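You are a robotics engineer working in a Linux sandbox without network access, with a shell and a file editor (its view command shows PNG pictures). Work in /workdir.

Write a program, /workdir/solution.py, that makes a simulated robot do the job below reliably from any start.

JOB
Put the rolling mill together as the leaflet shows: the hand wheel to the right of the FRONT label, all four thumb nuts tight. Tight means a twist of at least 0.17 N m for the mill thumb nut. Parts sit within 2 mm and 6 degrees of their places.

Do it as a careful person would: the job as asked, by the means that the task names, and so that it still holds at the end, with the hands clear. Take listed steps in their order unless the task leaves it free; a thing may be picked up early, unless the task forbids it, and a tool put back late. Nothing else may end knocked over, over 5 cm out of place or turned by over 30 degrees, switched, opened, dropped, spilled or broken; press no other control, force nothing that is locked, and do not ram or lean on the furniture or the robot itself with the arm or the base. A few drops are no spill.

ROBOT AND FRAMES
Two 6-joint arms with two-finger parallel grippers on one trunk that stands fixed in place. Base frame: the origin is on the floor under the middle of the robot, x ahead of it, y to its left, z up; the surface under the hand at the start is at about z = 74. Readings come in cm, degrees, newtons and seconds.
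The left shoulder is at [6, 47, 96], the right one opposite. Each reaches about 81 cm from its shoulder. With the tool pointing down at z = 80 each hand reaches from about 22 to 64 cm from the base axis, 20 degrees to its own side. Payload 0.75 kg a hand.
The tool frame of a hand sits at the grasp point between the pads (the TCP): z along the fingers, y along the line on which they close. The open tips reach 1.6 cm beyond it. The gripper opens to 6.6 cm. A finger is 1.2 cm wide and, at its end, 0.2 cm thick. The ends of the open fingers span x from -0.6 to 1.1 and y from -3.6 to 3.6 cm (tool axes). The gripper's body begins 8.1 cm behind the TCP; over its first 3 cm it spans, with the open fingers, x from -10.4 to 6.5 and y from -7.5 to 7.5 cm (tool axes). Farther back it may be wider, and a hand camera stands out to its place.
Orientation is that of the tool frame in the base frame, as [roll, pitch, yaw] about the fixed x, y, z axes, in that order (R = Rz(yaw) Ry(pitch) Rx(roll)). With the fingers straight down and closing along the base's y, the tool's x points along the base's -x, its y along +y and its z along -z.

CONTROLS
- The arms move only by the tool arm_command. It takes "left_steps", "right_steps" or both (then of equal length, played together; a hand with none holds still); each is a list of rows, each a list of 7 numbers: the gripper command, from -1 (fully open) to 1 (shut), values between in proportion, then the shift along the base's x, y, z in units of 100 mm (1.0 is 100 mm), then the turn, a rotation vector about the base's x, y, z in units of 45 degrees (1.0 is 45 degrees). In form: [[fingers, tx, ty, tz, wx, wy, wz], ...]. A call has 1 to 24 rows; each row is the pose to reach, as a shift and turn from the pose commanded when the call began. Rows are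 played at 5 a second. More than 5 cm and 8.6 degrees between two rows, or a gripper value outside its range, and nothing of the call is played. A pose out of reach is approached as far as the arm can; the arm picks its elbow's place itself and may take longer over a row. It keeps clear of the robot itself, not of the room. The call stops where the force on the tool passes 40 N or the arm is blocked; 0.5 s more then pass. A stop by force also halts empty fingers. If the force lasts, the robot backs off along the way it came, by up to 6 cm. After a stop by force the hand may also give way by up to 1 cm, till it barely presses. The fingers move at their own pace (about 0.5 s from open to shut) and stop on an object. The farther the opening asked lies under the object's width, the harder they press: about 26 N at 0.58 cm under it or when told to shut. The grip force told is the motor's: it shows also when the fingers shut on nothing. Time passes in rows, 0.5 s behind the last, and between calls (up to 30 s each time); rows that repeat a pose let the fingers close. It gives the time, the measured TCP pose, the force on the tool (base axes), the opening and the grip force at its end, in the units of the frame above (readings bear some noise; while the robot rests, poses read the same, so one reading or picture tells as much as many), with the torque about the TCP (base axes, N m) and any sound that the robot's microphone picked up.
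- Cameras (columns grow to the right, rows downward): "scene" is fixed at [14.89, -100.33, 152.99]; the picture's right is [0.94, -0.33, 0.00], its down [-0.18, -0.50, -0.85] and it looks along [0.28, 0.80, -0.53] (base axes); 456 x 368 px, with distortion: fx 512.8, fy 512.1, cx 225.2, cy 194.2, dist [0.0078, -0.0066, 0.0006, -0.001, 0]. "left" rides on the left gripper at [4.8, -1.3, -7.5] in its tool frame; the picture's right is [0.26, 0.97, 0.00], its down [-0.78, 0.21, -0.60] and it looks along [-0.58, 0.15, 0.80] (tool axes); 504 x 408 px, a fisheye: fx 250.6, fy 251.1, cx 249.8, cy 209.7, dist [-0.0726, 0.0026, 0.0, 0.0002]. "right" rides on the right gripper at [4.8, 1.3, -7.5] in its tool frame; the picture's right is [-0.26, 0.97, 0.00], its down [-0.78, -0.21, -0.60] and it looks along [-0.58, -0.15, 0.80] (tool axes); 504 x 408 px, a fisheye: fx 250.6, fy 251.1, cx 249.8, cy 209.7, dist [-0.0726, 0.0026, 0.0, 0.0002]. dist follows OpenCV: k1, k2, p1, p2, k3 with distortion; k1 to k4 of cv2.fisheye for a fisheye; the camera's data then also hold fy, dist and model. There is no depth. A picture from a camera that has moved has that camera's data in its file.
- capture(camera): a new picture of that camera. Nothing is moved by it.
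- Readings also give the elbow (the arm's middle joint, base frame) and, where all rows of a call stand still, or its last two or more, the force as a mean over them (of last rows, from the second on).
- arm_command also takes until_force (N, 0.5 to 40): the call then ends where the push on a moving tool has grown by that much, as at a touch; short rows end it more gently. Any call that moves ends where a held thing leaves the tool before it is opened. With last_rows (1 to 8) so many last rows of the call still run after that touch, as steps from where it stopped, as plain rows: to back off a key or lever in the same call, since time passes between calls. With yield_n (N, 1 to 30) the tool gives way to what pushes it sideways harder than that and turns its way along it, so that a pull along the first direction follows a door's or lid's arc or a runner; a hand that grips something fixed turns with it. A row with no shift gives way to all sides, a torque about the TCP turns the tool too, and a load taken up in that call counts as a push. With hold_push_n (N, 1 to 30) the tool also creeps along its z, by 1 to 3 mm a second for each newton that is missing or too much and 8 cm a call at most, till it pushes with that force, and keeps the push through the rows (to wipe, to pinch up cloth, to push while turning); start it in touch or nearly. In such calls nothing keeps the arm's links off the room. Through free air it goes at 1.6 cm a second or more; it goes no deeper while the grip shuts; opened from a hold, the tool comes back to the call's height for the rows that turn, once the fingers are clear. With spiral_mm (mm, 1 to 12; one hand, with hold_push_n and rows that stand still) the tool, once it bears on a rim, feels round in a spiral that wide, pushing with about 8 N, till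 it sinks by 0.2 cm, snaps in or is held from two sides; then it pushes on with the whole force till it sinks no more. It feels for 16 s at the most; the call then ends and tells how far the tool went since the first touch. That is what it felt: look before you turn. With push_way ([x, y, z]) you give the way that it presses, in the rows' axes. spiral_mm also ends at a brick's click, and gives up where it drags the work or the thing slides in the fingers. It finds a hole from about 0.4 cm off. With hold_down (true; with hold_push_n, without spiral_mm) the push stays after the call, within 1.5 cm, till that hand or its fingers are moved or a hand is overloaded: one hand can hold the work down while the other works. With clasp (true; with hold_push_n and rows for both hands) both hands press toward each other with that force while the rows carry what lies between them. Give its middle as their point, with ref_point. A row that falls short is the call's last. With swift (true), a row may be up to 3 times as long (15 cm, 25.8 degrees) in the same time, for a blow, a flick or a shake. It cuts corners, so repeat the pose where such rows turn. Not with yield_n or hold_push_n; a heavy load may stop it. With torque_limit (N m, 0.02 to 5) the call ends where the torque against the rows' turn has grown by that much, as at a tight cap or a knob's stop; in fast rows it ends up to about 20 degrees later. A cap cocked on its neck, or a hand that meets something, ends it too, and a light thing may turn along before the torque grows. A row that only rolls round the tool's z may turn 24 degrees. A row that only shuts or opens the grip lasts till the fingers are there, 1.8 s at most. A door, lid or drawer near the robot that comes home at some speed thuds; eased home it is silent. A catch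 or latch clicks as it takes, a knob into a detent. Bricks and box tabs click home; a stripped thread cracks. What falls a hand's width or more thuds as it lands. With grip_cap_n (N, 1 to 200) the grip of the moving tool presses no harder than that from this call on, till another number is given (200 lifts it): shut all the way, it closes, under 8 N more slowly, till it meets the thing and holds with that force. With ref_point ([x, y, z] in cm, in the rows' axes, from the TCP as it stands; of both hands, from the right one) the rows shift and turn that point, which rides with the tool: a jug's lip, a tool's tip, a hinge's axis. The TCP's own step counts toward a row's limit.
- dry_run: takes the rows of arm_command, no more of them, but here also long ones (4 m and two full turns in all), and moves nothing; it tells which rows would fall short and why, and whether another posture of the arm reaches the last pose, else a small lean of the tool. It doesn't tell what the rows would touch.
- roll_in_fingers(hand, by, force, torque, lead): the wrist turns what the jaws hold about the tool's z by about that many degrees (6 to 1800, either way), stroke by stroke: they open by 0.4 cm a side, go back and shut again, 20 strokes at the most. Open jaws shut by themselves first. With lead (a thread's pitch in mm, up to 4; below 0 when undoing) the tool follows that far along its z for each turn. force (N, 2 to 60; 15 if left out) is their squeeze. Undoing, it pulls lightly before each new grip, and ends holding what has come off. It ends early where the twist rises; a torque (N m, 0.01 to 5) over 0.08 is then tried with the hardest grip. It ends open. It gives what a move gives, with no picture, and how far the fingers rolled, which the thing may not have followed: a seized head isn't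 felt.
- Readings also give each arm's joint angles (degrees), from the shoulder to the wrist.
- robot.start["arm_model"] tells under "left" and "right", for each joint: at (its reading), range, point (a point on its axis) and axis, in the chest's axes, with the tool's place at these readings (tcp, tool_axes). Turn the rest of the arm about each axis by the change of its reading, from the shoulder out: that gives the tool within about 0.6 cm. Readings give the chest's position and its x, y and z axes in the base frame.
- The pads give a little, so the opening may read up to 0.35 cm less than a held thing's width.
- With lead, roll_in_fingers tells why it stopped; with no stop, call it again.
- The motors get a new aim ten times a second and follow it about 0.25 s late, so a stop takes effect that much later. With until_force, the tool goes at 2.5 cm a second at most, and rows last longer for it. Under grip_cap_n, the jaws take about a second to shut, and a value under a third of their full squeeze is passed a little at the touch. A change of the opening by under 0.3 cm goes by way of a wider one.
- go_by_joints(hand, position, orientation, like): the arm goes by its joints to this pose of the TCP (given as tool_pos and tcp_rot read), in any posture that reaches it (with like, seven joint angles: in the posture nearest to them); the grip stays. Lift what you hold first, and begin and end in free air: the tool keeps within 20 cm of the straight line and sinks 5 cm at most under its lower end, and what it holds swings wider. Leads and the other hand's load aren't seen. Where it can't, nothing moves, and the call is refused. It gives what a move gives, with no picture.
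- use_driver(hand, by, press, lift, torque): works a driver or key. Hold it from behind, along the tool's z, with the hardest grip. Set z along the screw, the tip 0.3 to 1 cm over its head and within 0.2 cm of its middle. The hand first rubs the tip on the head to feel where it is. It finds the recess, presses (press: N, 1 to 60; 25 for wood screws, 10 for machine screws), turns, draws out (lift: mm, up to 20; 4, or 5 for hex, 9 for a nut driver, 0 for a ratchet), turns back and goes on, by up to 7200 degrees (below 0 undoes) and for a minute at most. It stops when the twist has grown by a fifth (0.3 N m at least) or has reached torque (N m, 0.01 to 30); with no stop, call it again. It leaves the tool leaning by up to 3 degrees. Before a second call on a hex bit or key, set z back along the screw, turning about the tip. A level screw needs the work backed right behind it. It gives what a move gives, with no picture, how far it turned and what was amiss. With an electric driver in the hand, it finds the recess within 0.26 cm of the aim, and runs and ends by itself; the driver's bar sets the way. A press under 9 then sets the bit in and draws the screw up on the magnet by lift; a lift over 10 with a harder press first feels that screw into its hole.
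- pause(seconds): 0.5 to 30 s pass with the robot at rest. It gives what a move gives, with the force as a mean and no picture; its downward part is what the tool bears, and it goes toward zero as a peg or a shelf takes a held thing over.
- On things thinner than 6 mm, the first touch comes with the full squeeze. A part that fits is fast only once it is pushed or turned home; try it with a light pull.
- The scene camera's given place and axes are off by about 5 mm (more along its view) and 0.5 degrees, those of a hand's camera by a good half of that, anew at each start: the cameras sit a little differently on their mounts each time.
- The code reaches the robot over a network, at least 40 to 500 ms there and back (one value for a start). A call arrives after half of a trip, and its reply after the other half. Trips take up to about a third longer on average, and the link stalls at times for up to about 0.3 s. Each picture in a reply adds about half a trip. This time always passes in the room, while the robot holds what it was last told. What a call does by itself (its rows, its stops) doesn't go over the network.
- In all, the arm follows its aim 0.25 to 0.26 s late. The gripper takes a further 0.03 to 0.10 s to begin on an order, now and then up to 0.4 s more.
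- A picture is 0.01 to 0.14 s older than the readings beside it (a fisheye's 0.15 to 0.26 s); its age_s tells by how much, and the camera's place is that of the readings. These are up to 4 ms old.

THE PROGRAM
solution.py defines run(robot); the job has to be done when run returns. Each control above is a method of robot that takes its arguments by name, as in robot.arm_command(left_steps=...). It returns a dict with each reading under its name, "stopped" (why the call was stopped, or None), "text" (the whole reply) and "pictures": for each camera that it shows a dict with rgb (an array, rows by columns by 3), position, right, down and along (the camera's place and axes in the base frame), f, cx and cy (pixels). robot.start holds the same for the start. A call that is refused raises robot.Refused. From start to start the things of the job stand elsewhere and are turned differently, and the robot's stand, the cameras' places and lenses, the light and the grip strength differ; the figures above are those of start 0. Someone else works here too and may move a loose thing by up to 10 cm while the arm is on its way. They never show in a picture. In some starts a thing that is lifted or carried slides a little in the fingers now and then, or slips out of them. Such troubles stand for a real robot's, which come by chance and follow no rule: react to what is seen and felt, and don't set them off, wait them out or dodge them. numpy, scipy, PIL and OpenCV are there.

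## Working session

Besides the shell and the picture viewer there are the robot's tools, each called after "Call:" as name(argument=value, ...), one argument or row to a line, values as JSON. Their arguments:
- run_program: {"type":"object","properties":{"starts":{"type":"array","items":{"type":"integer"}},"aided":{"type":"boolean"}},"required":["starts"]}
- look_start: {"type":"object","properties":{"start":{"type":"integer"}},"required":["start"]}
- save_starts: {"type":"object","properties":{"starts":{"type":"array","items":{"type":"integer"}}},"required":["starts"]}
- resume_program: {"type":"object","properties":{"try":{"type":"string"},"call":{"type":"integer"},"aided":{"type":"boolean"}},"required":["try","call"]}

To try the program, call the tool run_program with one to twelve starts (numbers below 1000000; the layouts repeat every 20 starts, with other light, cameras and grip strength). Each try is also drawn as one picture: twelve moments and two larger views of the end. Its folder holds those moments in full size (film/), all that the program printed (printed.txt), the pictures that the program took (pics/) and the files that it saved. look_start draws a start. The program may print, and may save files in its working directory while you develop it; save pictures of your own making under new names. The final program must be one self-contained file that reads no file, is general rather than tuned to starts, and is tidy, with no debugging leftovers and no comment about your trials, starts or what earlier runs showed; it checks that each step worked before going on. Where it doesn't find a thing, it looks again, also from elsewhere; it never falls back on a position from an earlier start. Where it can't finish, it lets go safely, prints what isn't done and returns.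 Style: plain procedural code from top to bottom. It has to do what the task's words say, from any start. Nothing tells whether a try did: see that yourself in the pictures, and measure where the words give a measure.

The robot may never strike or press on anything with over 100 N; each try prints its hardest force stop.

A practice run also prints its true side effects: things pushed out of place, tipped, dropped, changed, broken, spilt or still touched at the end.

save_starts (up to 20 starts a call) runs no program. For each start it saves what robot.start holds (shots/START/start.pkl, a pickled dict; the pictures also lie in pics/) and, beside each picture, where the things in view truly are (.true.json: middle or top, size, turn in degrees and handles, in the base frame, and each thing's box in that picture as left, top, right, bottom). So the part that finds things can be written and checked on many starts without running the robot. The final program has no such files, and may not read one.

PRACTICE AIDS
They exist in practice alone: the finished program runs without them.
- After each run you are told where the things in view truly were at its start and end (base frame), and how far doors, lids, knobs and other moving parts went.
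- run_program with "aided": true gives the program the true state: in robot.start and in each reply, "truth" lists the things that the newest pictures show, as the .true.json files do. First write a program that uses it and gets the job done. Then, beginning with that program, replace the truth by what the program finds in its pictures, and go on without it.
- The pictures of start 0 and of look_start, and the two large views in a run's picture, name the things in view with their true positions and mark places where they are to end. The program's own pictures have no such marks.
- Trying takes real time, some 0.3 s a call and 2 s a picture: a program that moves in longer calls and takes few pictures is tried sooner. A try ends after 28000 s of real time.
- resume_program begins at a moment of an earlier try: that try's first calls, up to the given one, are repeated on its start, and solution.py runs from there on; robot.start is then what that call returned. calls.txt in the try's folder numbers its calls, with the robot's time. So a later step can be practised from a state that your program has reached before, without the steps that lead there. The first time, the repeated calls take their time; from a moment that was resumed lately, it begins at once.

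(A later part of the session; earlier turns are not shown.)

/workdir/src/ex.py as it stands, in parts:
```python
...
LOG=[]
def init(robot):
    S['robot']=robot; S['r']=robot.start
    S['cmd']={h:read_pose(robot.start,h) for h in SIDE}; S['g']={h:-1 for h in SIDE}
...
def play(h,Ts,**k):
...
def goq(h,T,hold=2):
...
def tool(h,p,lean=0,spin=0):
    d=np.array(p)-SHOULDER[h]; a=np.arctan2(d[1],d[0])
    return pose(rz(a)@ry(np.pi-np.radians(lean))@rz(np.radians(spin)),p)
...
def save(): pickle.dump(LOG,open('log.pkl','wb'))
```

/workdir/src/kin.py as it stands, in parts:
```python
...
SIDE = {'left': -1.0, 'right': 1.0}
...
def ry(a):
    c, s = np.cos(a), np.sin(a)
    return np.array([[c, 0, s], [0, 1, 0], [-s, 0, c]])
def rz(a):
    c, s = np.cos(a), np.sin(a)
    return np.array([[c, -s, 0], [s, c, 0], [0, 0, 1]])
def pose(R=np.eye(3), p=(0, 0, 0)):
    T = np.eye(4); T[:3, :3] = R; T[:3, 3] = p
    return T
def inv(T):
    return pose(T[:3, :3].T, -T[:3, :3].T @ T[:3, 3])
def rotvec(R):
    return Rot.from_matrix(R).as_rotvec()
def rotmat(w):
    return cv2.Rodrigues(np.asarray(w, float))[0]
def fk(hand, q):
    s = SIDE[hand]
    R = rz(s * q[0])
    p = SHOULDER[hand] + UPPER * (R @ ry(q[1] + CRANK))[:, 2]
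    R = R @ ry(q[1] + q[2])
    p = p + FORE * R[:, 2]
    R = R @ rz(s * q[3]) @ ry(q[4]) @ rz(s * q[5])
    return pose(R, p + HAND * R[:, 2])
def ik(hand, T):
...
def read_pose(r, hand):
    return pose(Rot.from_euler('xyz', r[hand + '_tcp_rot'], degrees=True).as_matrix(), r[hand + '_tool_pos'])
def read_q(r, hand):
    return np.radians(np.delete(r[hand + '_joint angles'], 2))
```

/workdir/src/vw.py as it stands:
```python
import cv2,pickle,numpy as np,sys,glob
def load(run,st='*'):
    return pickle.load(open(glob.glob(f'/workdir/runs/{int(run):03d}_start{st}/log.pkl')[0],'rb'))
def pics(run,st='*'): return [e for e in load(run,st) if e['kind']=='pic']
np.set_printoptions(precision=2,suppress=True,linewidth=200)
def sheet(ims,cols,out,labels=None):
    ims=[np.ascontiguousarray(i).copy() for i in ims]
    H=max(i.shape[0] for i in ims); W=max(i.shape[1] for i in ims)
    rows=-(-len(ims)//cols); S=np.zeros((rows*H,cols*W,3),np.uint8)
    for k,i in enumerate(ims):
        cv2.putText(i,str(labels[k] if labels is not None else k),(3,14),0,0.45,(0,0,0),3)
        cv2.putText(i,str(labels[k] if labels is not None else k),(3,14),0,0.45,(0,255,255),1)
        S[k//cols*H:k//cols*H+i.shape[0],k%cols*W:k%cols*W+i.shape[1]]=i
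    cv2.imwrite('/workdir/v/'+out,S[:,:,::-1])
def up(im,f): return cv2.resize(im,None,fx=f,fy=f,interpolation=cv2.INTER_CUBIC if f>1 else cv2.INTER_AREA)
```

View /workdir/v/a.png

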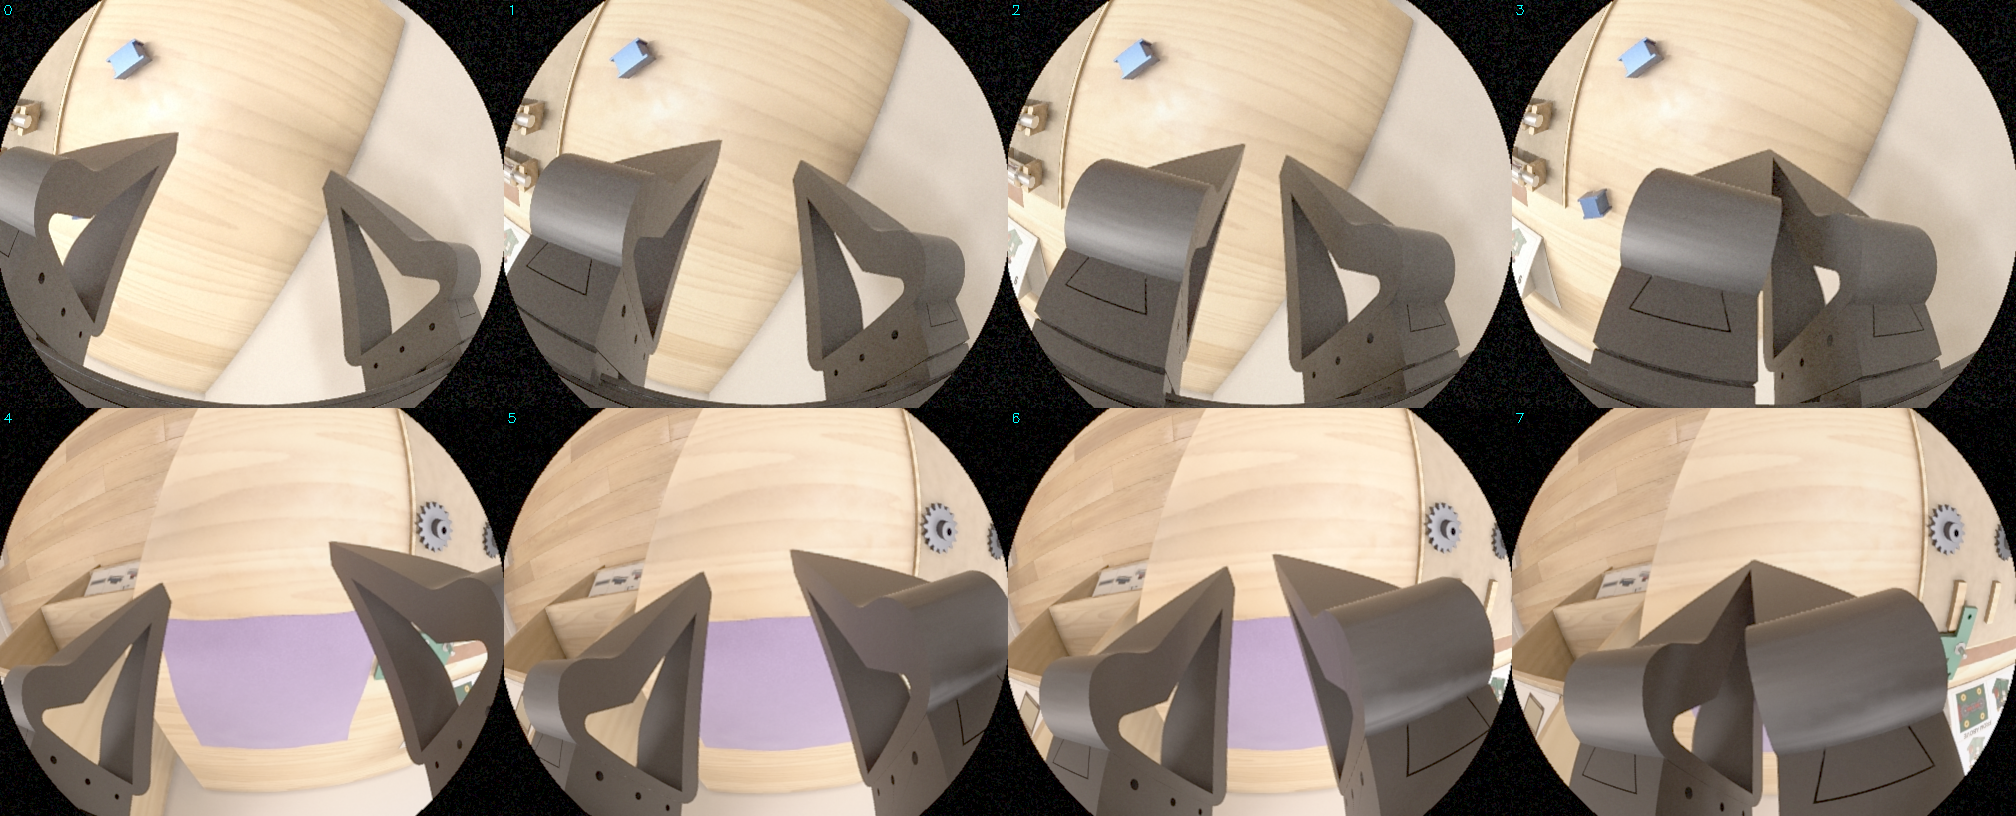

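```bash
cd /workdir; cat > solution.py <<'E'
import sys,os; sys.path.insert(0,'/workdir/src')
from ex import *
def down(p,yaw=0): return pose(rz(np.radians(yaw))@ry(np.pi),p)
def run(robot):
    init(robot)
    goq('right',tool('right',[30,-25,100]))
    h='left'
    p=np.array([49,16,92.]); goq(h,down(p))
    def t(tag): LOG[-1]['tag']=tag
    for k in range(6): play(h,[down(p)]); t('zero')
    for ax in range(3):
        for d in list(np.arange(0.1,1.25,.1))+list(np.arange(1.1,-1.05,-.1))+list(np.arange(-.9,0.05,.1)):
            play(h,[down(p+d*rz(-.62)[:,ax])]); t('ax%d'%ax)
    rng=np.random.default_rng(0)
    for mode in ('plain','dither','dither2'):
      for k in range(12):
        T=down(p+rng.uniform(-1,1,3)); q=ik(h,T)
        if mode=='plain': play(h,[T]*3)
        elif mode=='dither': play(h,[T]+[fk(h,q+np.radians([1,2,-2,1.5,1.5,1])*a*(-1)**i) for i,a in enumerate(np.linspace(1.5,0,14))])
        else: play(h,[T]+[fk(h,q+np.radians([1,2,2,1.5,1.5,1])*a*(-1)**(i//2)) for i,a in enumerate(np.linspace(0.7,0,20))])
        t(mode)
    save()
E
```

```text
(no output)
```

Call:
run_program(
  starts=[19],
)

```text
start 19: the program ran to its end; ended at 244 s after 176 calls; force stops 0; side effects: none; picture: runs/008_start19/film.png
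truly, at the start (base frame, cm): bronze bearing block middle [58.4, 25.3, 75.6], turned 24.0 degrees; bronze bearing block middle [29.4, 52.8, 74.8], turned 13.0 degrees; hand wheel roller middle [50.4, 38.1, 77.9], turned -90.0 degrees; double bearing block middle [42.3, 41.9, 76.3], turned 130.0 degrees; double bearing block middle [65.7, 29.8, 75.5], turned 163.0 degrees; plain roller middle [57.7, 39.0, 77.9], turned -90.0 degrees; blue bearing cap middle [64.7, 36.8, 75.2], turned -41.0 degrees; blue bearing cap middle [36.7, 39.9, 76.0], turned -44.0 degrees; mill yoke middle [58.0, -5.0, 77.1], turned 37.0 degrees; adjusting gear middle [30.7, -13.2, 75.6], turned 50.0 degrees; adjusting gear middle [41.8, -3.1, 75.8], turned 76.0 degrees; gap handle middle [41.8, -15.6, 76.4], turned -175.0 degrees; mill thumb nut middle [35.0, 24.0, 75.5], turned -90.0 degrees; mill thumb nut middle [36.2, 19.9, 75.5], turned 67.0 degrees; mill thumb nut middle [34.2, 11.8, 75.5], turned -70.0 degrees; mill thumb nut middle [36.2, 3.0, 75.5], turned 131.0 degrees
truly, at the end (base frame, cm): bronze bearing block middle [58.4, 25.3, 75.6], turned 24.0 degrees; bronze bearing block middle [29.4, 52.8, 74.8], turned 13.0 degrees; hand wheel roller middle [50.4, 38.1, 77.9], turned -90.0 degrees; double bearing block middle [42.3, 41.9, 76.3], turned 130.0 degrees; double bearing block middle [65.7, 29.8, 75.5], turned 163.0 degrees; plain roller middle [57.7, 39.0, 77.9], turned -90.0 degrees; blue bearing cap middle [64.7, 36.8, 75.2], turned -41.0 degrees; blue bearing cap middle [36.7, 39.9, 76.0], turned -44.0 degrees; mill yoke middle [58.0, -5.0, 77.1], turned 37.0 degrees; adjusting gear middle [30.7, -13.2, 75.6], turned 50.0 degrees; adjusting gear middle [41.8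, -3.1, 75.8], turned 76.0 degrees; gap handle middle [41.8, -15.6, 76.4], turned -175.0 degrees; mill thumb nut middle [35.0, 24.0, 75.5], turned -90.0 degrees; mill thumb nut middle [36.2, 19.9, 75.5], turned 67.0 degrees; mill thumb nut middle [34.2, 11.8, 75.5], turned -70.0 degrees; mill thumb nut middle [36.2, 3.0, 75.5], turned 131.0 degrees
```

```bash
cd /workdir/src; python3 - <<'E'
from vw import *; from kin import *
A=load(8)
for tag in ('zero','ax0','ax1','ax2','plain','dither','dither2'):
    L=[e for e in A if e.get('tag')==tag]
    if not L: continue
    C=np.array([e['cmd'][:3,3] for e in L]); M=np.array([read_pose(e['r'],'left')[:3,3] for e in L])
    print(tag, np.mean([e['dt'] for e in L]), np.mean(np.diff([e['r']['clock'] for e in L])))
    if tag[0]=='a':
        print('c ',' '.join('%4d'%round(100*x) for x in ((C-[49,16,92])@rz(-.62))[:,int(tag[2])])); E=(M-[49,16,92])@rz(-.62)
    else: E=(M-C)@rz(-.62)
    for j in range(3): print(j,'',' '.join('%4d'%round(100*x) for x in E[:,j]))
    Q=np.array([np.degrees(read_q(e['r'],'left')-ik('left',e['cmd'])) for e in L]); print(Q.mean(0),Q.std(0))
E
```

```text
zero 0.39431695143381756 0.8600000000000001
0     5    7    8    9   12   14
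1    27   27   25   25   22   22
2   -68  -67  -66  -66  -65  -64
[-0.19  1.01 -0.48 -0.1  -0.03 -0.41] [0.   0.   0.07 0.   0.04 0.04]
ax0 0.4169901067560369 0.8767441860465115
c    10   20   30   40   50   60   70   80   90  100  110  120  110  100   90   80   70   60   50   40   30   20   10    0  -10  -20  -30  -40  -50  -60  -70  -80  -90 -100  -90  -80  -70  -60  -50  -40  -30  -20  -10    0
0    14   15   15   18   26   30   33   56   57   73   77   94  102   87   79   67   65   56   44   29   28   18   14   -5  -15  -24  -24  -33  -48  -59  -65  -77  -90 -102 -102 -106 -105  -87  -76  -67  -58  -50  -38  -24
1    21   20   22   21   21   20   19   19   18   18   17   16   15   17   17   13   13   13   12   12   13   13   11   11   11    9    8   10   11   10    9    8    7   10    9    9    7    8    6    8    6    6    7    6
2   -64  -64  -58  -57  -63  -49  -57  -53  -53  -49  -58  -55  -56  -93 -118 -132 -132 -157 -148 -153 -153 -139 -147 -150 -148 -145 -144 -142 -148 -150 -142 -138 -136 -140 -139 -137 -119  -86  -73  -59  -52  -57  -56  -47
[-0.06  0.9   0.44 -0.2  -0.43 -0.3 ] [0.07 0.72 0.54 0.01 0.17 0.03]
ax1 0.502889178015969 0.8813953488372093
c    10   20   30   40   50   60   70   80   90  100  110  120  110  100   90   80   70   60   50   40   30   20   10    0  -10  -20  -30  -40  -50  -60  -70  -80  -90 -100  -90  -80  -70  -60  -50  -40  -30  -20  -10    0
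0   -23  -23  -22  -24  -23  -22  -18  -18  -13  -13  -12  -13  -13  -12  -12  -12  -14  -10  -11  -13  -14  -10  -10  -10  -10   -7   -7   -7   -7   -7   -5   -7  -16  -16  -12  -13  -13   -7  -12  -12  -12  -12  -13  -12
1     7    6    7   18   27   40   45   56   65   80   81   83   84   85   85   85   85   83   83   68   68   59   58   30   28    4    3   -6  -20  -30  -41  -53  -57  -75  -76  -77  -77  -75  -73  -73  -58  -57  -46  -32
2   -46  -45  -45  -45  -44  -44  -59  -56  -57  -57  -57  -57  -57  -57  -57  -58  -58  -58  -59  -59  -59  -60  -60  -58  -59  -61  -62  -65  -65  -66  -68  -67  -68  -68  -68  -69  -69  -69  -70  -70  -69  -69  -70  -69
[ 0.06  0.36  0.57 -0.2  -0.47 -0.22] [0.3  0.1  0.11 0.   0.11 0.24]
ax2 0.4886395281011408 0.869767441860465
c    10   20   30   40   50   60   70   80   90  100  110  120  110  100   90   80   70   60   50   40   30   20   10    0  -10  -20  -30  -40  -50  -60  -70  -80  -90 -100  -90  -80  -70  -60  -50  -40  -30  -20  -10    0
0   -24  -28  -27  -30  -34  -32  -24  -21  -24  -27  -31  -30  -28  -20   -8    0    0    1   -1    2    2    1   -5   -5   -2    4    6   10    9   11   11   11   10    6    5    1   -7  -16  -19  -25  -23  -14  -13  -15
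1   -32  -31  -31  -27  -27  -26  -27  -27  -26  -26  -23  -24  -24  -23  -24  -24  -21  -18  -21  -21  -20  -19  -19  -18  -18  -19  -18  -17  -17  -14  -18  -15  -15  -18  -17  -15  -16  -15  -15  -12  -10  -13  -12  -12
2   -71  -68  -66  -61  -59  -58  -23  -22  -21  -19  -16    1    4    7    6    6   -3   -9  -16  -17  -32  -33  -49  -50  -51  -54  -65  -68  -70  -74  -88 -102 -105 -121 -126 -126 -129 -128 -127 -121 -120 -101 -101 -100
[ 0.28  0.49  0.52 -0.12 -0.53  0.1 ] [0.08 0.15 0.38 0.04 0.13 0.03]
plain 0.6828756531079611 1.2636363636363641
0   -34   -1  -40  -43  -29   -6  -43  -15  -32  -35    5   -1
1     8   -6  -16  -14   23  -37   20    0   -8   -9   24   -3
2   -52 -148  -58  -61  -58 -145  -60 -163  -63  -62  -16  -71
[ 0.05  0.3   1.05 -0.1  -0.76  0.18] [0.19 0.71 0.53 0.   0.14 0.2 ]
dither 1.7905522386233013 3.6727272727272733
0    -7    2   -3  -20  -29  -23  -15  -43  -39  -32  -10   -4
1     9   19   -1    5   -4   -8   -9   -6  -13    7   16  -24
2   -74  -97  -83  -89  -96 -101 -119 -158 -108 -131 -105  -92
[ 0.    0.78  0.69 -0.02 -0.56 -0.02] [0.14 0.19 0.39 0.07 0.3  0.09]
dither2 2.4263996481895447 4.881818181818184
0   -39  -16  -22  -23    5  -35  -28  -10    0  -18  -32  -22
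1    17    2   12   -9   11   -4    0   -6    3   13  -10    0
2  -111 -128  -76 -123 -105 -108 -121  -78  -81  -89 -109  -82
[-0.03  0.79  0.6  -0.01 -0.39 -0.03] [0.09 0.18 0.22 0.1  0.21 0.07]
```

```bash
cd /workdir/src; python3 - <<'E'
from vw import *; from kin import *
P=[p for p in pics(7,47) if p['tag']=='finger']
g=lambda im:(255*(im/255.)**.5).astype(np.uint8)
def grid(im,f=2):
    im=up(g(im),f)
    for x in range(0,504,50): cv2.putText(im,str(x),(x*f,240),0,.4,(255,0,0),1)
    for y in range(100,408,50): cv2.putText(im,str(y),(2,y*f),0,.4,(255,0,0),1)
    for x in range(0,504,50):
        for y in range(100,408,50): cv2.circle(im,(x*f,y*f),2,(255,0,0),-1)
    return im[200:]
sheet([grid(P[k]['pic']['rgb']) for k in (0,3,5,8)],2,'a.png')
E
```

```text
(no output)
```

View /workdir/v/a.png

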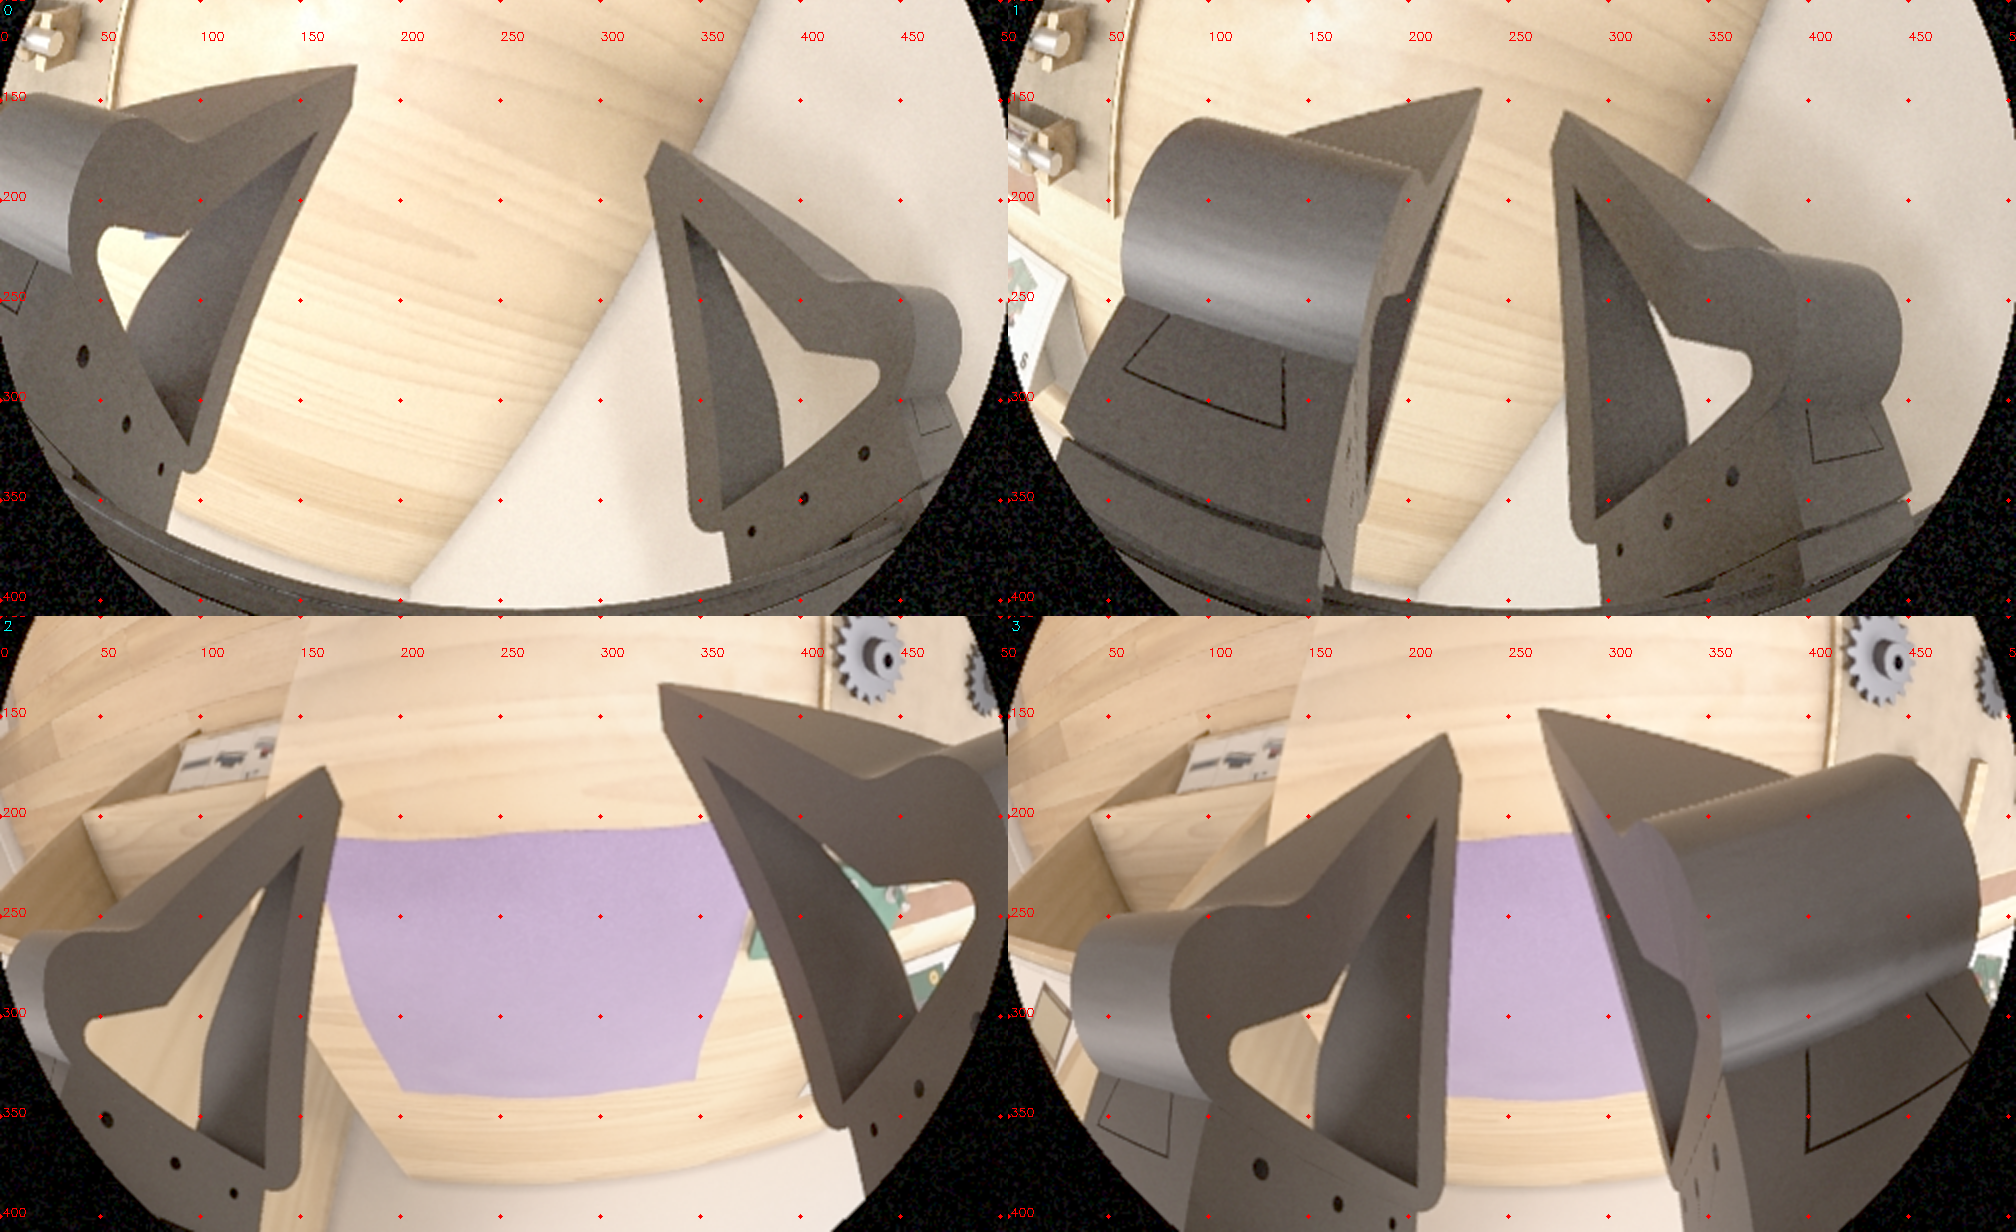

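```bash
cd /workdir/src; cat > cam.py <<'E'
from kin import *
def unit(v):
    return v / (np.linalg.norm(v, axis=-1, keepdims=True) + 1e-12)
def apply(T, P):
    return np.asarray(P, float) @ T[:3, :3].T + T[:3, 3]
def project(lens, P):
    x, y, z = P[..., 0], P[..., 1], P[..., 2]
    k = lens['dist']
    r = np.hypot(x, y) + 1e-9
    a = np.arctan2(r, z)
    a2 = a * a
    s = a * (1 + a2 * (k[0] + a2 * (k[1] + a2 * (k[2] + a2 * k[3])))) / r
    return np.stack([lens['f'] * s * x + lens['cx'], lens['fy'] * s * y + lens['cy']], -1)
def rays(lens, uv):
    uv = np.asarray(uv, float)
    x, y = (uv[..., 0] - lens['cx']) / lens['f'], (uv[..., 1] - lens['cy']) / lens['fy']
    k = lens['dist']
    d = np.hypot(x, y) + 1e-9
    a = d
    for _ in range(12):
        a2 = np.minimum(a * a, 3.0)
        a = d / (1 + a2 * (k[0] + a2 * (k[1] + a2 * (k[2] + a2 * k[3]))))
    return np.stack([np.sin(a) * x / d, np.sin(a) * y / d, np.cos(a)], -1)
def cam_pose(c):
    return pose(Rot.from_matrix(np.c_[c['right'], c['down'], c['along']]).as_matrix(), c['position'])
E
python3 - <<'E'
from vw import *; from cam import *
for st in (39,25,47,114):
  for h in SIDE:
    E=[inv(read_pose(p['r'],h))@cam_pose(p['pic']) for p in pics(7,st) if p['h']==h]
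    print(st,h,np.round(np.mean([e[:3,3] for e in E],0),3).tolist(),np.std([e[:3,3] for e in E],0),np.round(Rot.from_matrix([e[:3,:3] for e in E]).mean().as_euler('xyz',degrees=True),2),np.degrees(np.std([rotvec(e[:3,:3]) for e in E],0)))
P=[p for p in pics(7,47) if p['tag']=='finger']
def bp(k,sg,pts,off=(0,0),dy=0):
    p=P[k];h=p['h'];E=inv(read_pose(p['r'],h))@cam_pose(p['pic']);g=p['r'][h+'_finger_gap']
    uv=(np.array(pts,float)-off-0.5)/2+[0,100]
    d=rays(p['pic'],uv)@E[:3,:3].T; t=(sg*(g/2+dy)-E[1,3])/d[:,1]
    print(k,sg,(E[:3,3]+d*t[:,None])[:,[0,2]].round(2).tolist())
bp(0,1,[(660,141),(645,177),(691,518),(706,531),(724,532),(731,583),(820,280),(870,283),(914,340),(908,400),(682,214),(722,510),(803,350),(880,375),(751,531),(803,498),(864,453)])
bp(0,-1,[(357,65),(351,104),(206,462),(192,473),(178,470),(167,533),(192,142),(130,118),(70,220),(72,275),(318,131),(190,445),(184,236),(98,255),(160,468),(126,423),(83,355)])
bp(5,-1,[(326,766),(342,803),(299,1176),(283,1190),(266,1190),(167,1003),(302,848),(265,1168),(84,1033),(233,1193),(175,1163),(107,1119)],(0,616))
bp(5,1,[(659,684),(663,728),(820,1118),(835,1129),(850,1127),(703,756),(845,1100),(873,1129),(919,1088)],(0,616))
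def tri(obs):
    A=np.zeros((3,3));b=np.zeros(3)
    for k,sg,pt in obs:
        off={0:(0,0),3:(1008,0),5:(0,616),8:(1008,616)}[k]
        p=P[k];h=p['h'];E=inv(read_pose(p['r'],h))@cam_pose(p['pic']);g=p['r'][h+'_finger_gap']
        d=rays(p['pic'],(np.array(pt,float)-off-.5)/2+[0,100])@E[:3,:3].T*[1,sg,1]; o=E[:3,3]*[1,sg,1]-[0,g/2,0]
        M=np.eye(3)-np.outer(d,d);A+=M;b+=M@o
    print(np.linalg.solve(A,b))
tri([(0,1,(660,141)),(0,-1,(357,65)),(3,-1,(1481,89)),(3,1,(1563,110))])
tri([(0,1,(948,395)),(3,1,(1882,402)),(3,-1,(1126,297))])
tri([(0,1,(935,290)),(3,1,(1868,268)),(3,-1,(1198,118)),(0,-1,(30,93))])
tri([(0,1,(875,281)),(3,1,(1783,251)),(3,-1,(1287,134)),(0,-1,(108,110))])
tri([(0,1,(963,432)),(3,1,(1911,490)),(3,-1,(1063,420))])
E
```

```text
39 left [4.757, -1.303, -7.409] [0.02 0.05 0.03] [-36.64   0.1   75.13] [0.07 0.05 0.04]
39 right [4.818, 1.183, -7.562] [0.06 0.03 0.02] [-36.68   0.11 104.79] [0.06 0.1  0.03]
25 left [4.762, -1.244, -7.415] [0.03 0.05 0.03] [-36.6   -0.    75.13] [0.03 0.04 0.03]
25 right [4.788, 1.203, -7.549] [0.06 0.03 0.02] [-36.6    0.02 104.84] [0.04 0.04 0.03]
47 left [4.868, -1.321, -7.429] [0.05 0.04 0.02] [-36.64  -0.01  75.14] [0.04 0.04 0.02]
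47 right [4.872, 1.348, -7.54] [0.07 0.04 0.02] [-36.64  -0.01 104.81] [0.04 0.03 0.04]
114 left [4.795, -1.211, -7.417] [0.06 0.03 0.02] [-36.7   -0.02  75.21] [0.05 0.05 0.04]
114 right [4.72, 1.237, -7.529] [0.05 0.07 0.04] [-36.7   -0.04 104.84] [0.06 0.04 0.04]
0 1 [[1.13, 2.0], [0.21, 1.92], [-1.26, -5.32], [-0.95, -5.68], [-0.55, -5.86], [-0.58, -6.71], [2.49, -3.87], [3.05, -4.54], [3.17, -5.5], [2.8, -5.96], [0.74, -0.21], [-0.5, -5.51], [1.78, -4.38], [2.61, -5.47], [-0.0, -6.08], [1.02, -6.08], [2.05, -6.09]]
0 -1 [[1.22, 1.88], [0.34, 1.85], [-0.45, -5.66], [-0.12, -5.97], [0.28, -6.11], [0.12, -6.83], [2.86, -4.4], [3.49, -5.19], [3.26, -5.95], [2.96, -6.08], [0.91, -0.5], [0.17, -5.75], [2.13, -4.71], [2.87, -5.8], [0.71, -6.29], [1.59, -6.29], [2.46, -6.3]]
5 -1 [[1.39, 1.05], [0.5, 0.98], [-1.14, -6.25], [-0.82, -6.6], [-0.45, -6.72], [2.01, -5.24], [0.96, -1.12], [-0.35, -6.39], [2.85, -6.32], [0.18, -6.99], [1.21, -6.99], [2.25, -6.98]]
5 1 [[1.63, 0.53], [0.69, 0.65], [0.0, -6.5], [0.32, -6.76], [0.67, -6.87], [1.33, -1.64], [0.73, -6.59], [1.11, -7.06], [1.98, -7.06]]
[1.14 0.01 1.99]
[ 2.36  2.46 -5.69]
[ 2.98  2.54 -4.24]
[ 2.37  2.02 -3.35]
[ 2.33  2.48 -6.66]
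```

```bash
cd /workdir/src; cat > fcal.py <<'E'
# offline: finger outline + hand-eye per start
from vw import *; from cam import *
from scipy.optimize import least_squares, minimize
from scipy.ndimage import map_coordinates, gaussian_filter
NOM={h:pose(Rot.from_euler('xyz',[-36.65,0,90+14.85*SIDE[h]],degrees=True).as_matrix(),[4.8,1.27*SIDE[h],-7.48]) for h in SIDE}
groups=[]
for st in (39,25,47,114):
    for h in SIDE:
        groups.append((st,h,[(p['pic'],p['r'][h+'_finger_gap']) for p in pics(7,st) if p['h']==h and p['tag']=='finger'][:4]))
for st in range(20):
    r=pickle.load(open(f'../shots/{st}/start.pkl','rb'))
    for h in SIDE: groups.append((st,h,[(r['pictures'][h],r[h+'_finger_gap'])]))
G0=np.array([1.15,1.6,0.25,1.55,-1.1,-5.7,2.4,2.0,0.03])
def segs(G):
    A=np.array([G[0],0,G[1]]);B=np.array([G[2],0,G[3]]);C=np.array([G[4],0,-5.7]);D=np.array([G[6],G[7],-3.7]);A2=np.array([G[0],G[8],G[1]])
    return [(A,B,4,.25,.75),(B,C,24,.05,.95),(D,A2,14,.25,.92)]
def samples(G,gap):
    P=[];T=[]
    for sg in (1,-1):
        for a,b,n,lo,hi in segs(G):
            p=(a+np.outer(np.linspace(lo,hi,n),b-a)+[0,gap/2,0])*[1,sg,1]; P.append(p); T.append(np.tile(unit(b-a)*[1,sg,1]*sg,(n,1)))
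    return np.vstack(P),np.vstack(T)
def eye(h,x): return pose(rotmat(x[3:6])@NOM[h][:3,:3],NOM[h][:3,3]+x[:3])
def proj(G,h,x,pic,gap):
    P,T=samples(G,gap); Ei=inv(eye(h,x)); lens=dict(pic)
    if len(x)>6: lens['f']*=1+x[6]; lens['fy']*=1+x[6]
    uv=project(lens,apply(Ei,P)); t=unit(project(lens,apply(Ei,P+.01*T))-uv)
    return uv,np.c_[-t[:,1],t[:,0]]
def samp(im,uv): return map_coordinates(im,[uv[...,1],uv[...,0]],order=1,mode='nearest')
X=[]
for st,h,obs in groups:
    pic,gap=obs[0]; best=None
    m=np.clip((pic['rgb'].max(2)-60.)/50,0,1); x=np.zeros(3)
    for s in (10,5,2):
        b=gaussian_filter(m,s)
        def f(x):
            uv,n=proj(G0,h,np.r_[x,0,0,0],pic,gap); return -(samp(b,uv+s*n)-samp(b,uv-s*n)).mean()
        o=minimize(f,x,method='Nelder-Mead',options=dict(initial_simplex=x+np.vstack([np.zeros(3),np.eye(3)*.03*s]))); x=o.x
    X.append(np.r_[x,0,0,0,0])
X=np.array(X);G=G0.copy()
for it,R in enumerate((8,5,3,2)):
    M=[]
    for (st,h,obs),x in zip(groups,X):
        mm=[]
        for pic,gap in obs:
            uv,n=proj(G,h,x,pic,gap); s=np.arange(-R-1,R+1.1,.25); im=gaussian_filter(pic['rgb'].mean(2),.7)
            pr=samp(im,uv[:,None]+s[None,:,None]*n[:,None]); d=pr[:,4:]-pr[:,:-4]; k=d.argmax(1)
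            w=np.clip(d-.6*d.max(1,keepdims=True),0,None)*(abs(np.arange(d.shape[1])-k[:,None])<6)+1e-9
            off=(w*s[2:-2]).sum(1)/w.sum(1); mm.append((uv+off[:,None]*n,n,d.max(1)>20))
        M.append(mm)
    def rg(G,x,k):
        st,h,obs=groups[k]
        return np.concatenate([((proj(G,h,x,pic,gap)[0]-t)*n).sum(1)*ok for (pic,gap),(t,n,ok) in zip(obs,M[k])]+[x[:3]/.35*.5,x[3:6]/np.radians(.35)*.5,[x[6]/0.01*.5]])
    def res(v): return np.concatenate([rg(v[:9],v[9+7*k:16+7*k],k) for k in range(len(groups))]+[(v[:9]-G0)*.3])
    from scipy.sparse import lil_matrix
    ns=[len(rg(G,X[k],k)) for k in range(len(groups))]; Sp=lil_matrix((sum(ns)+9,9+X.size)); Sp[:,:9]=1; o=0
    for k,n in enumerate(ns): Sp[o:o+n,9+7*k:16+7*k]=1;o+=n
    o=least_squares(res,np.r_[G,X.ravel()],jac_sparsity=Sp,loss='soft_l1',f_scale=.7,x_scale='jac',max_nfev=15); G=o.x[:9];X=o.x[9:].reshape(-1,7)
    print(np.median(abs(o.fun)),G.round(3).tolist())
Y=X*[1,1,1,57.3,57.3,57.3,100]
print(Y[:8]);print(Y.mean(0),Y.std(0),abs(Y).max(0)); print(Y[0::2].mean(0),Y[1::2].mean(0))
pickle.dump({(g[0],g[1]):eye(g[1],x) for g,x in zip(groups,X)},open('eyes.pkl','wb'))
E
time python3 fcal.py
```

```text
0.17819905458429375 [1.216, 1.124, 0.19, 1.118, -0.943, -5.7, 2.412, 1.251, 0.074]
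0.16175682061294588 [1.064, 1.29, 0.032, 1.293, -1.146, -5.7, 2.302, 1.305, 0.051]
0.13908150784275522 [1.033, 1.435, 0.008, 1.442, -1.203, -5.7, 2.299, 1.397, 0.061]
0.12345311789068232 [1.015, 1.478, -0.006, 1.483, -1.229, -5.7, 2.281, 1.46, 0.068]
[[ -0.72   0.53   1.37   0.9   -1.55   0.95 -17.89]
 [ -0.65  -0.6    1.47  -1.64  -1.1   -1.15 -15.89]
 [ -0.74   0.45   2.04   1.91  -0.9    1.54 -20.  ]
 [ -0.67  -0.67   1.48  -0.82  -1.28  -0.6  -20.38]
 [ -0.81   0.44   1.12   1.13  -2.07   0.88 -16.16]
 [ -0.96  -0.58   1.71  -1.98  -1.65  -1.26 -14.47]
 [ -0.78   0.63   1.54   1.15  -1.4    0.77 -17.64]
 [ -0.79  -0.74   1.81  -0.59  -0.85  -0.35 -17.86]]
[-0.05 -0.01  0.22 -0.07 -0.11 -0.04 -3.15] [0.36 0.44 0.65 1.66 0.63 0.71 6.51] [ 0.96  0.74  2.04  2.34  2.07  1.54 20.38]
[-0.06  0.41  0.19  1.54 -0.13  0.62 -3.16] [-0.04 -0.44  0.24 -1.68 -0.1  -0.7  -3.13]
real	0m54.228s
user	0m44.695s
sys	0m0.445s
```

```bash
cd /workdir/src; python3 - <<'E'
s=open('fcal.py').read()
s=s.replace("2.4,2.0,0.03])","2.4,2.0,0.03,0,0,1.0])\nNG=len(G0)")
s=s.replace("A=np.array([G[0],0,G[1]]);B=np.array([G[2],0,G[3]]);C=np.array([G[4],0,-5.7])","A=np.array([G[0],G[9],G[1]]);B=np.array([G[2],G[9],G[3]]);C=np.array([G[4],G[10],-5.7])")
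s=s.replace("[0,gap/2,0]","[0,G[11]*gap/2,0]")
a=s.index("    def res(v)"); b=s.index("Y=X*")
s=s[:a]+'''    for _ in range(3):
        n=NG+X.size; H=np.zeros((n,n)); g=np.zeros(n); al=[]
        H[:NG,:NG]+=np.eye(NG)*.1; g[:NG]+=(G-G0)*.1
        for k in range(len(groups)):
            v=np.r_[G,X[k]]; r=rg(G,X[k],k); al.append(r)
            J=np.array([(rg((v+1e-4*e)[:NG],(v+1e-4*e)[NG:],k)-r)/1e-4 for e in np.eye(len(v))]).T
            w=1/(1+(r/.6)**2); w[-7:]=1; ix=np.r_[:NG,NG+7*k:NG+7*k+7]
            H[np.ix_(ix,ix)]+=J.T@(J*w[:,None]); g[ix]+=J.T@(w*r)
        d=-np.linalg.solve(H,g); G=G+d[:NG]; X=X+d[NG:].reshape(-1,7)
    print(np.median(abs(np.concatenate(al))),G.round(3).tolist())
'''+s[b:]
open('fcal.py','w').write(s)
E
time python3 fcal.py
```

```text
0.08796457267826335 [0.927, 1.371, -0.034, 1.372, -2.446, -5.7, 1.955, 2.364, 0.198, -0.009, 0.624, 0.984]
0.07910556184641243 [1.134, 0.86, 0.227, 0.86, -2.163, -5.7, 2.042, 2.2, 0.196, -0.001, 0.668, 0.928]
0.07775667173717618 [1.139, 0.846, 0.233, 0.846, -2.154, -5.7, 2.046, 2.189, 0.195, -0.001, 0.666, 0.928]
0.07676198451144353 [1.139, 0.847, 0.233, 0.847, -2.155, -5.7, 2.046, 2.189, 0.195, -0.001, 0.666, 0.928]
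[[ 0.08  0.08 -0.29 -0.38  0.02  0.18  0.41]
 [ 0.05 -0.12  0.07  0.04 -0.01 -0.04  0.62]
 [ 0.19 -0.1   0.32  0.02  0.07  0.08  0.23]
 [ 0.29 -0.23 -0.43  0.12  0.25  0.04  0.14]
 [-0.14 -0.01 -0.43 -0.3  -0.06  0.01  0.8 ]
 [-0.4  -0.15  0.39 -0.3   0.06 -0.25  0.88]
 [ 0.02  0.21 -0.1  -0.    0.1   0.06  0.65]
 [ 0.06 -0.36  0.18  0.28  0.23  0.11  0.89]]
[ 0.   -0.01  0.   -0.08  0.   -0.04  0.14] [0.21 0.19 0.26 0.17 0.13 0.18 0.31] [0.5  0.37 0.77 0.52 0.32 0.59 0.89]
[-0.01  0.1  -0.02 -0.17 -0.   -0.1   0.12] [ 0.01 -0.13  0.03  0.01  0.    0.01  0.17]
real	0m40.783s
user	0m24.514s
sys	0m0.468s
```

```bash
cd /workdir/src; sed -i 's/H\[:NG,:NG\]+=np.eye(NG)\*.1;/H[11,11]+=1e9; H[:NG,:NG]+=np.eye(NG)*.1;/; s/x\[6\]\/0.01\*.5/x[6]\/0.001*.5/' fcal.py; python3 fcal.py | tail -11; python3 - <<'E'
from vw import *; from cam import *
EY=pickle.load(open('eyes.pkl','rb'))
P=[p for p in pics(7,47) if p['tag']=='finger']
def bp(k,sg,pts,off=(0,0)):
    p=P[k];h=p['h'];E=EY[47,h];g=p['r'][h+'_finger_gap']
    uv=(np.array(pts,float)-off-0.5)/2+[0,100]
    d=rays(p['pic'],uv)@E[:3,:3].T; n=np.array([0,sg,.102]); t=(g/2+.102*1.5-E[:3,3]@n)/(d@n)
    print(k,sg,(E[:3,3]+d*t[:,None])[:,[0,2]].round(2).tolist())
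bp(0,1,[(660,141),(645,177),(691,518),(706,531),(724,532),(731,583),(820,280),(870,283),(914,340),(908,400)])
bp(0,-1,[(357,65),(351,104),(206,462),(192,473),(178,470),(167,533),(192,142),(130,118),(70,220),(72,275)])
def tri(obs):
    A=np.zeros((3,3));b=np.zeros(3)
    for k,sg,pt in obs:
        off={0:(0,0),3:(1008,0),5:(0,616),8:(1008,616)}[k]
        p=P[k];h=p['h'];E=EY[47,h];g=p['r'][h+'_finger_gap']
        d=rays(p['pic'],(np.array(pt,float)-off-.5)/2+[0,100])@E[:3,:3].T*[1,sg,1]; o=E[:3,3]*[1,sg,1]-[0,g/2,0]
        M=np.eye(3)-np.outer(d,d);A+=M;b+=M@o
    print(np.linalg.solve(A,b))
tri([(0,1,(948,395)),(3,1,(1882,402)),(3,-1,(1126,297))])
tri([(0,1,(935,290)),(3,1,(1868,268)),(3,-1,(1198,118)),(0,-1,(30,93))])
tri([(0,1,(963,432)),(3,1,(1911,490)),(3,-1,(1063,420))])
E
```

```text
0.077403802942471 [0.866, 1.478, -0.114, 1.477, -2.725, -5.7, 1.9, 2.466, 0.206, -0.002, 0.729, 1.0]
[[ 0.07 -0.01 -0.28 -0.4   0.02  0.16  0.01]
 [ 0.03 -0.03  0.11  0.05 -0.01 -0.04  0.01]
 [ 0.2  -0.21  0.35  0.03  0.09  0.08  0.  ]
 [ 0.3  -0.15 -0.46  0.12  0.3   0.03  0.  ]
 [-0.18 -0.1  -0.4  -0.31 -0.13  0.02  0.02]
 [-0.47 -0.08  0.48 -0.29  0.05 -0.26  0.03]
 [-0.01  0.14 -0.07  0.    0.08  0.06  0.01]
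 [ 0.02 -0.3   0.25  0.28  0.22  0.12  0.02]]
[ 0.   -0.01 -0.   -0.08  0.   -0.04  0.  ] [0.24 0.16 0.3  0.17 0.14 0.18 0.01] [0.54 0.39 0.87 0.5  0.36 0.56 0.03]
[-0.01  0.01 -0.03 -0.17 -0.01 -0.09  0.  ] [ 0.01 -0.04  0.03  0.01  0.01  0.01  0.  ]
0 1 [[0.83, 1.47], [-0.1, 1.4], [-2.57, -5.52], [-2.26, -5.92], [-1.81, -6.12], [-1.98, -7.11], [1.89, -3.95], [2.49, -4.65], [2.59, -5.7], [2.13, -6.23]]
0 -1 [[0.89, 1.46], [0.01, 1.44], [-2.57, -5.55], [-2.22, -5.93], [-1.71, -6.12], [-2.14, -7.07], [2.01, -4.06], [2.75, -4.97], [2.38, -5.89], [1.96, -6.07]]
[ 2.01  2.59 -6.14]
[ 2.67  2.64 -4.67]
[ 1.95  2.67 -7.13]
```

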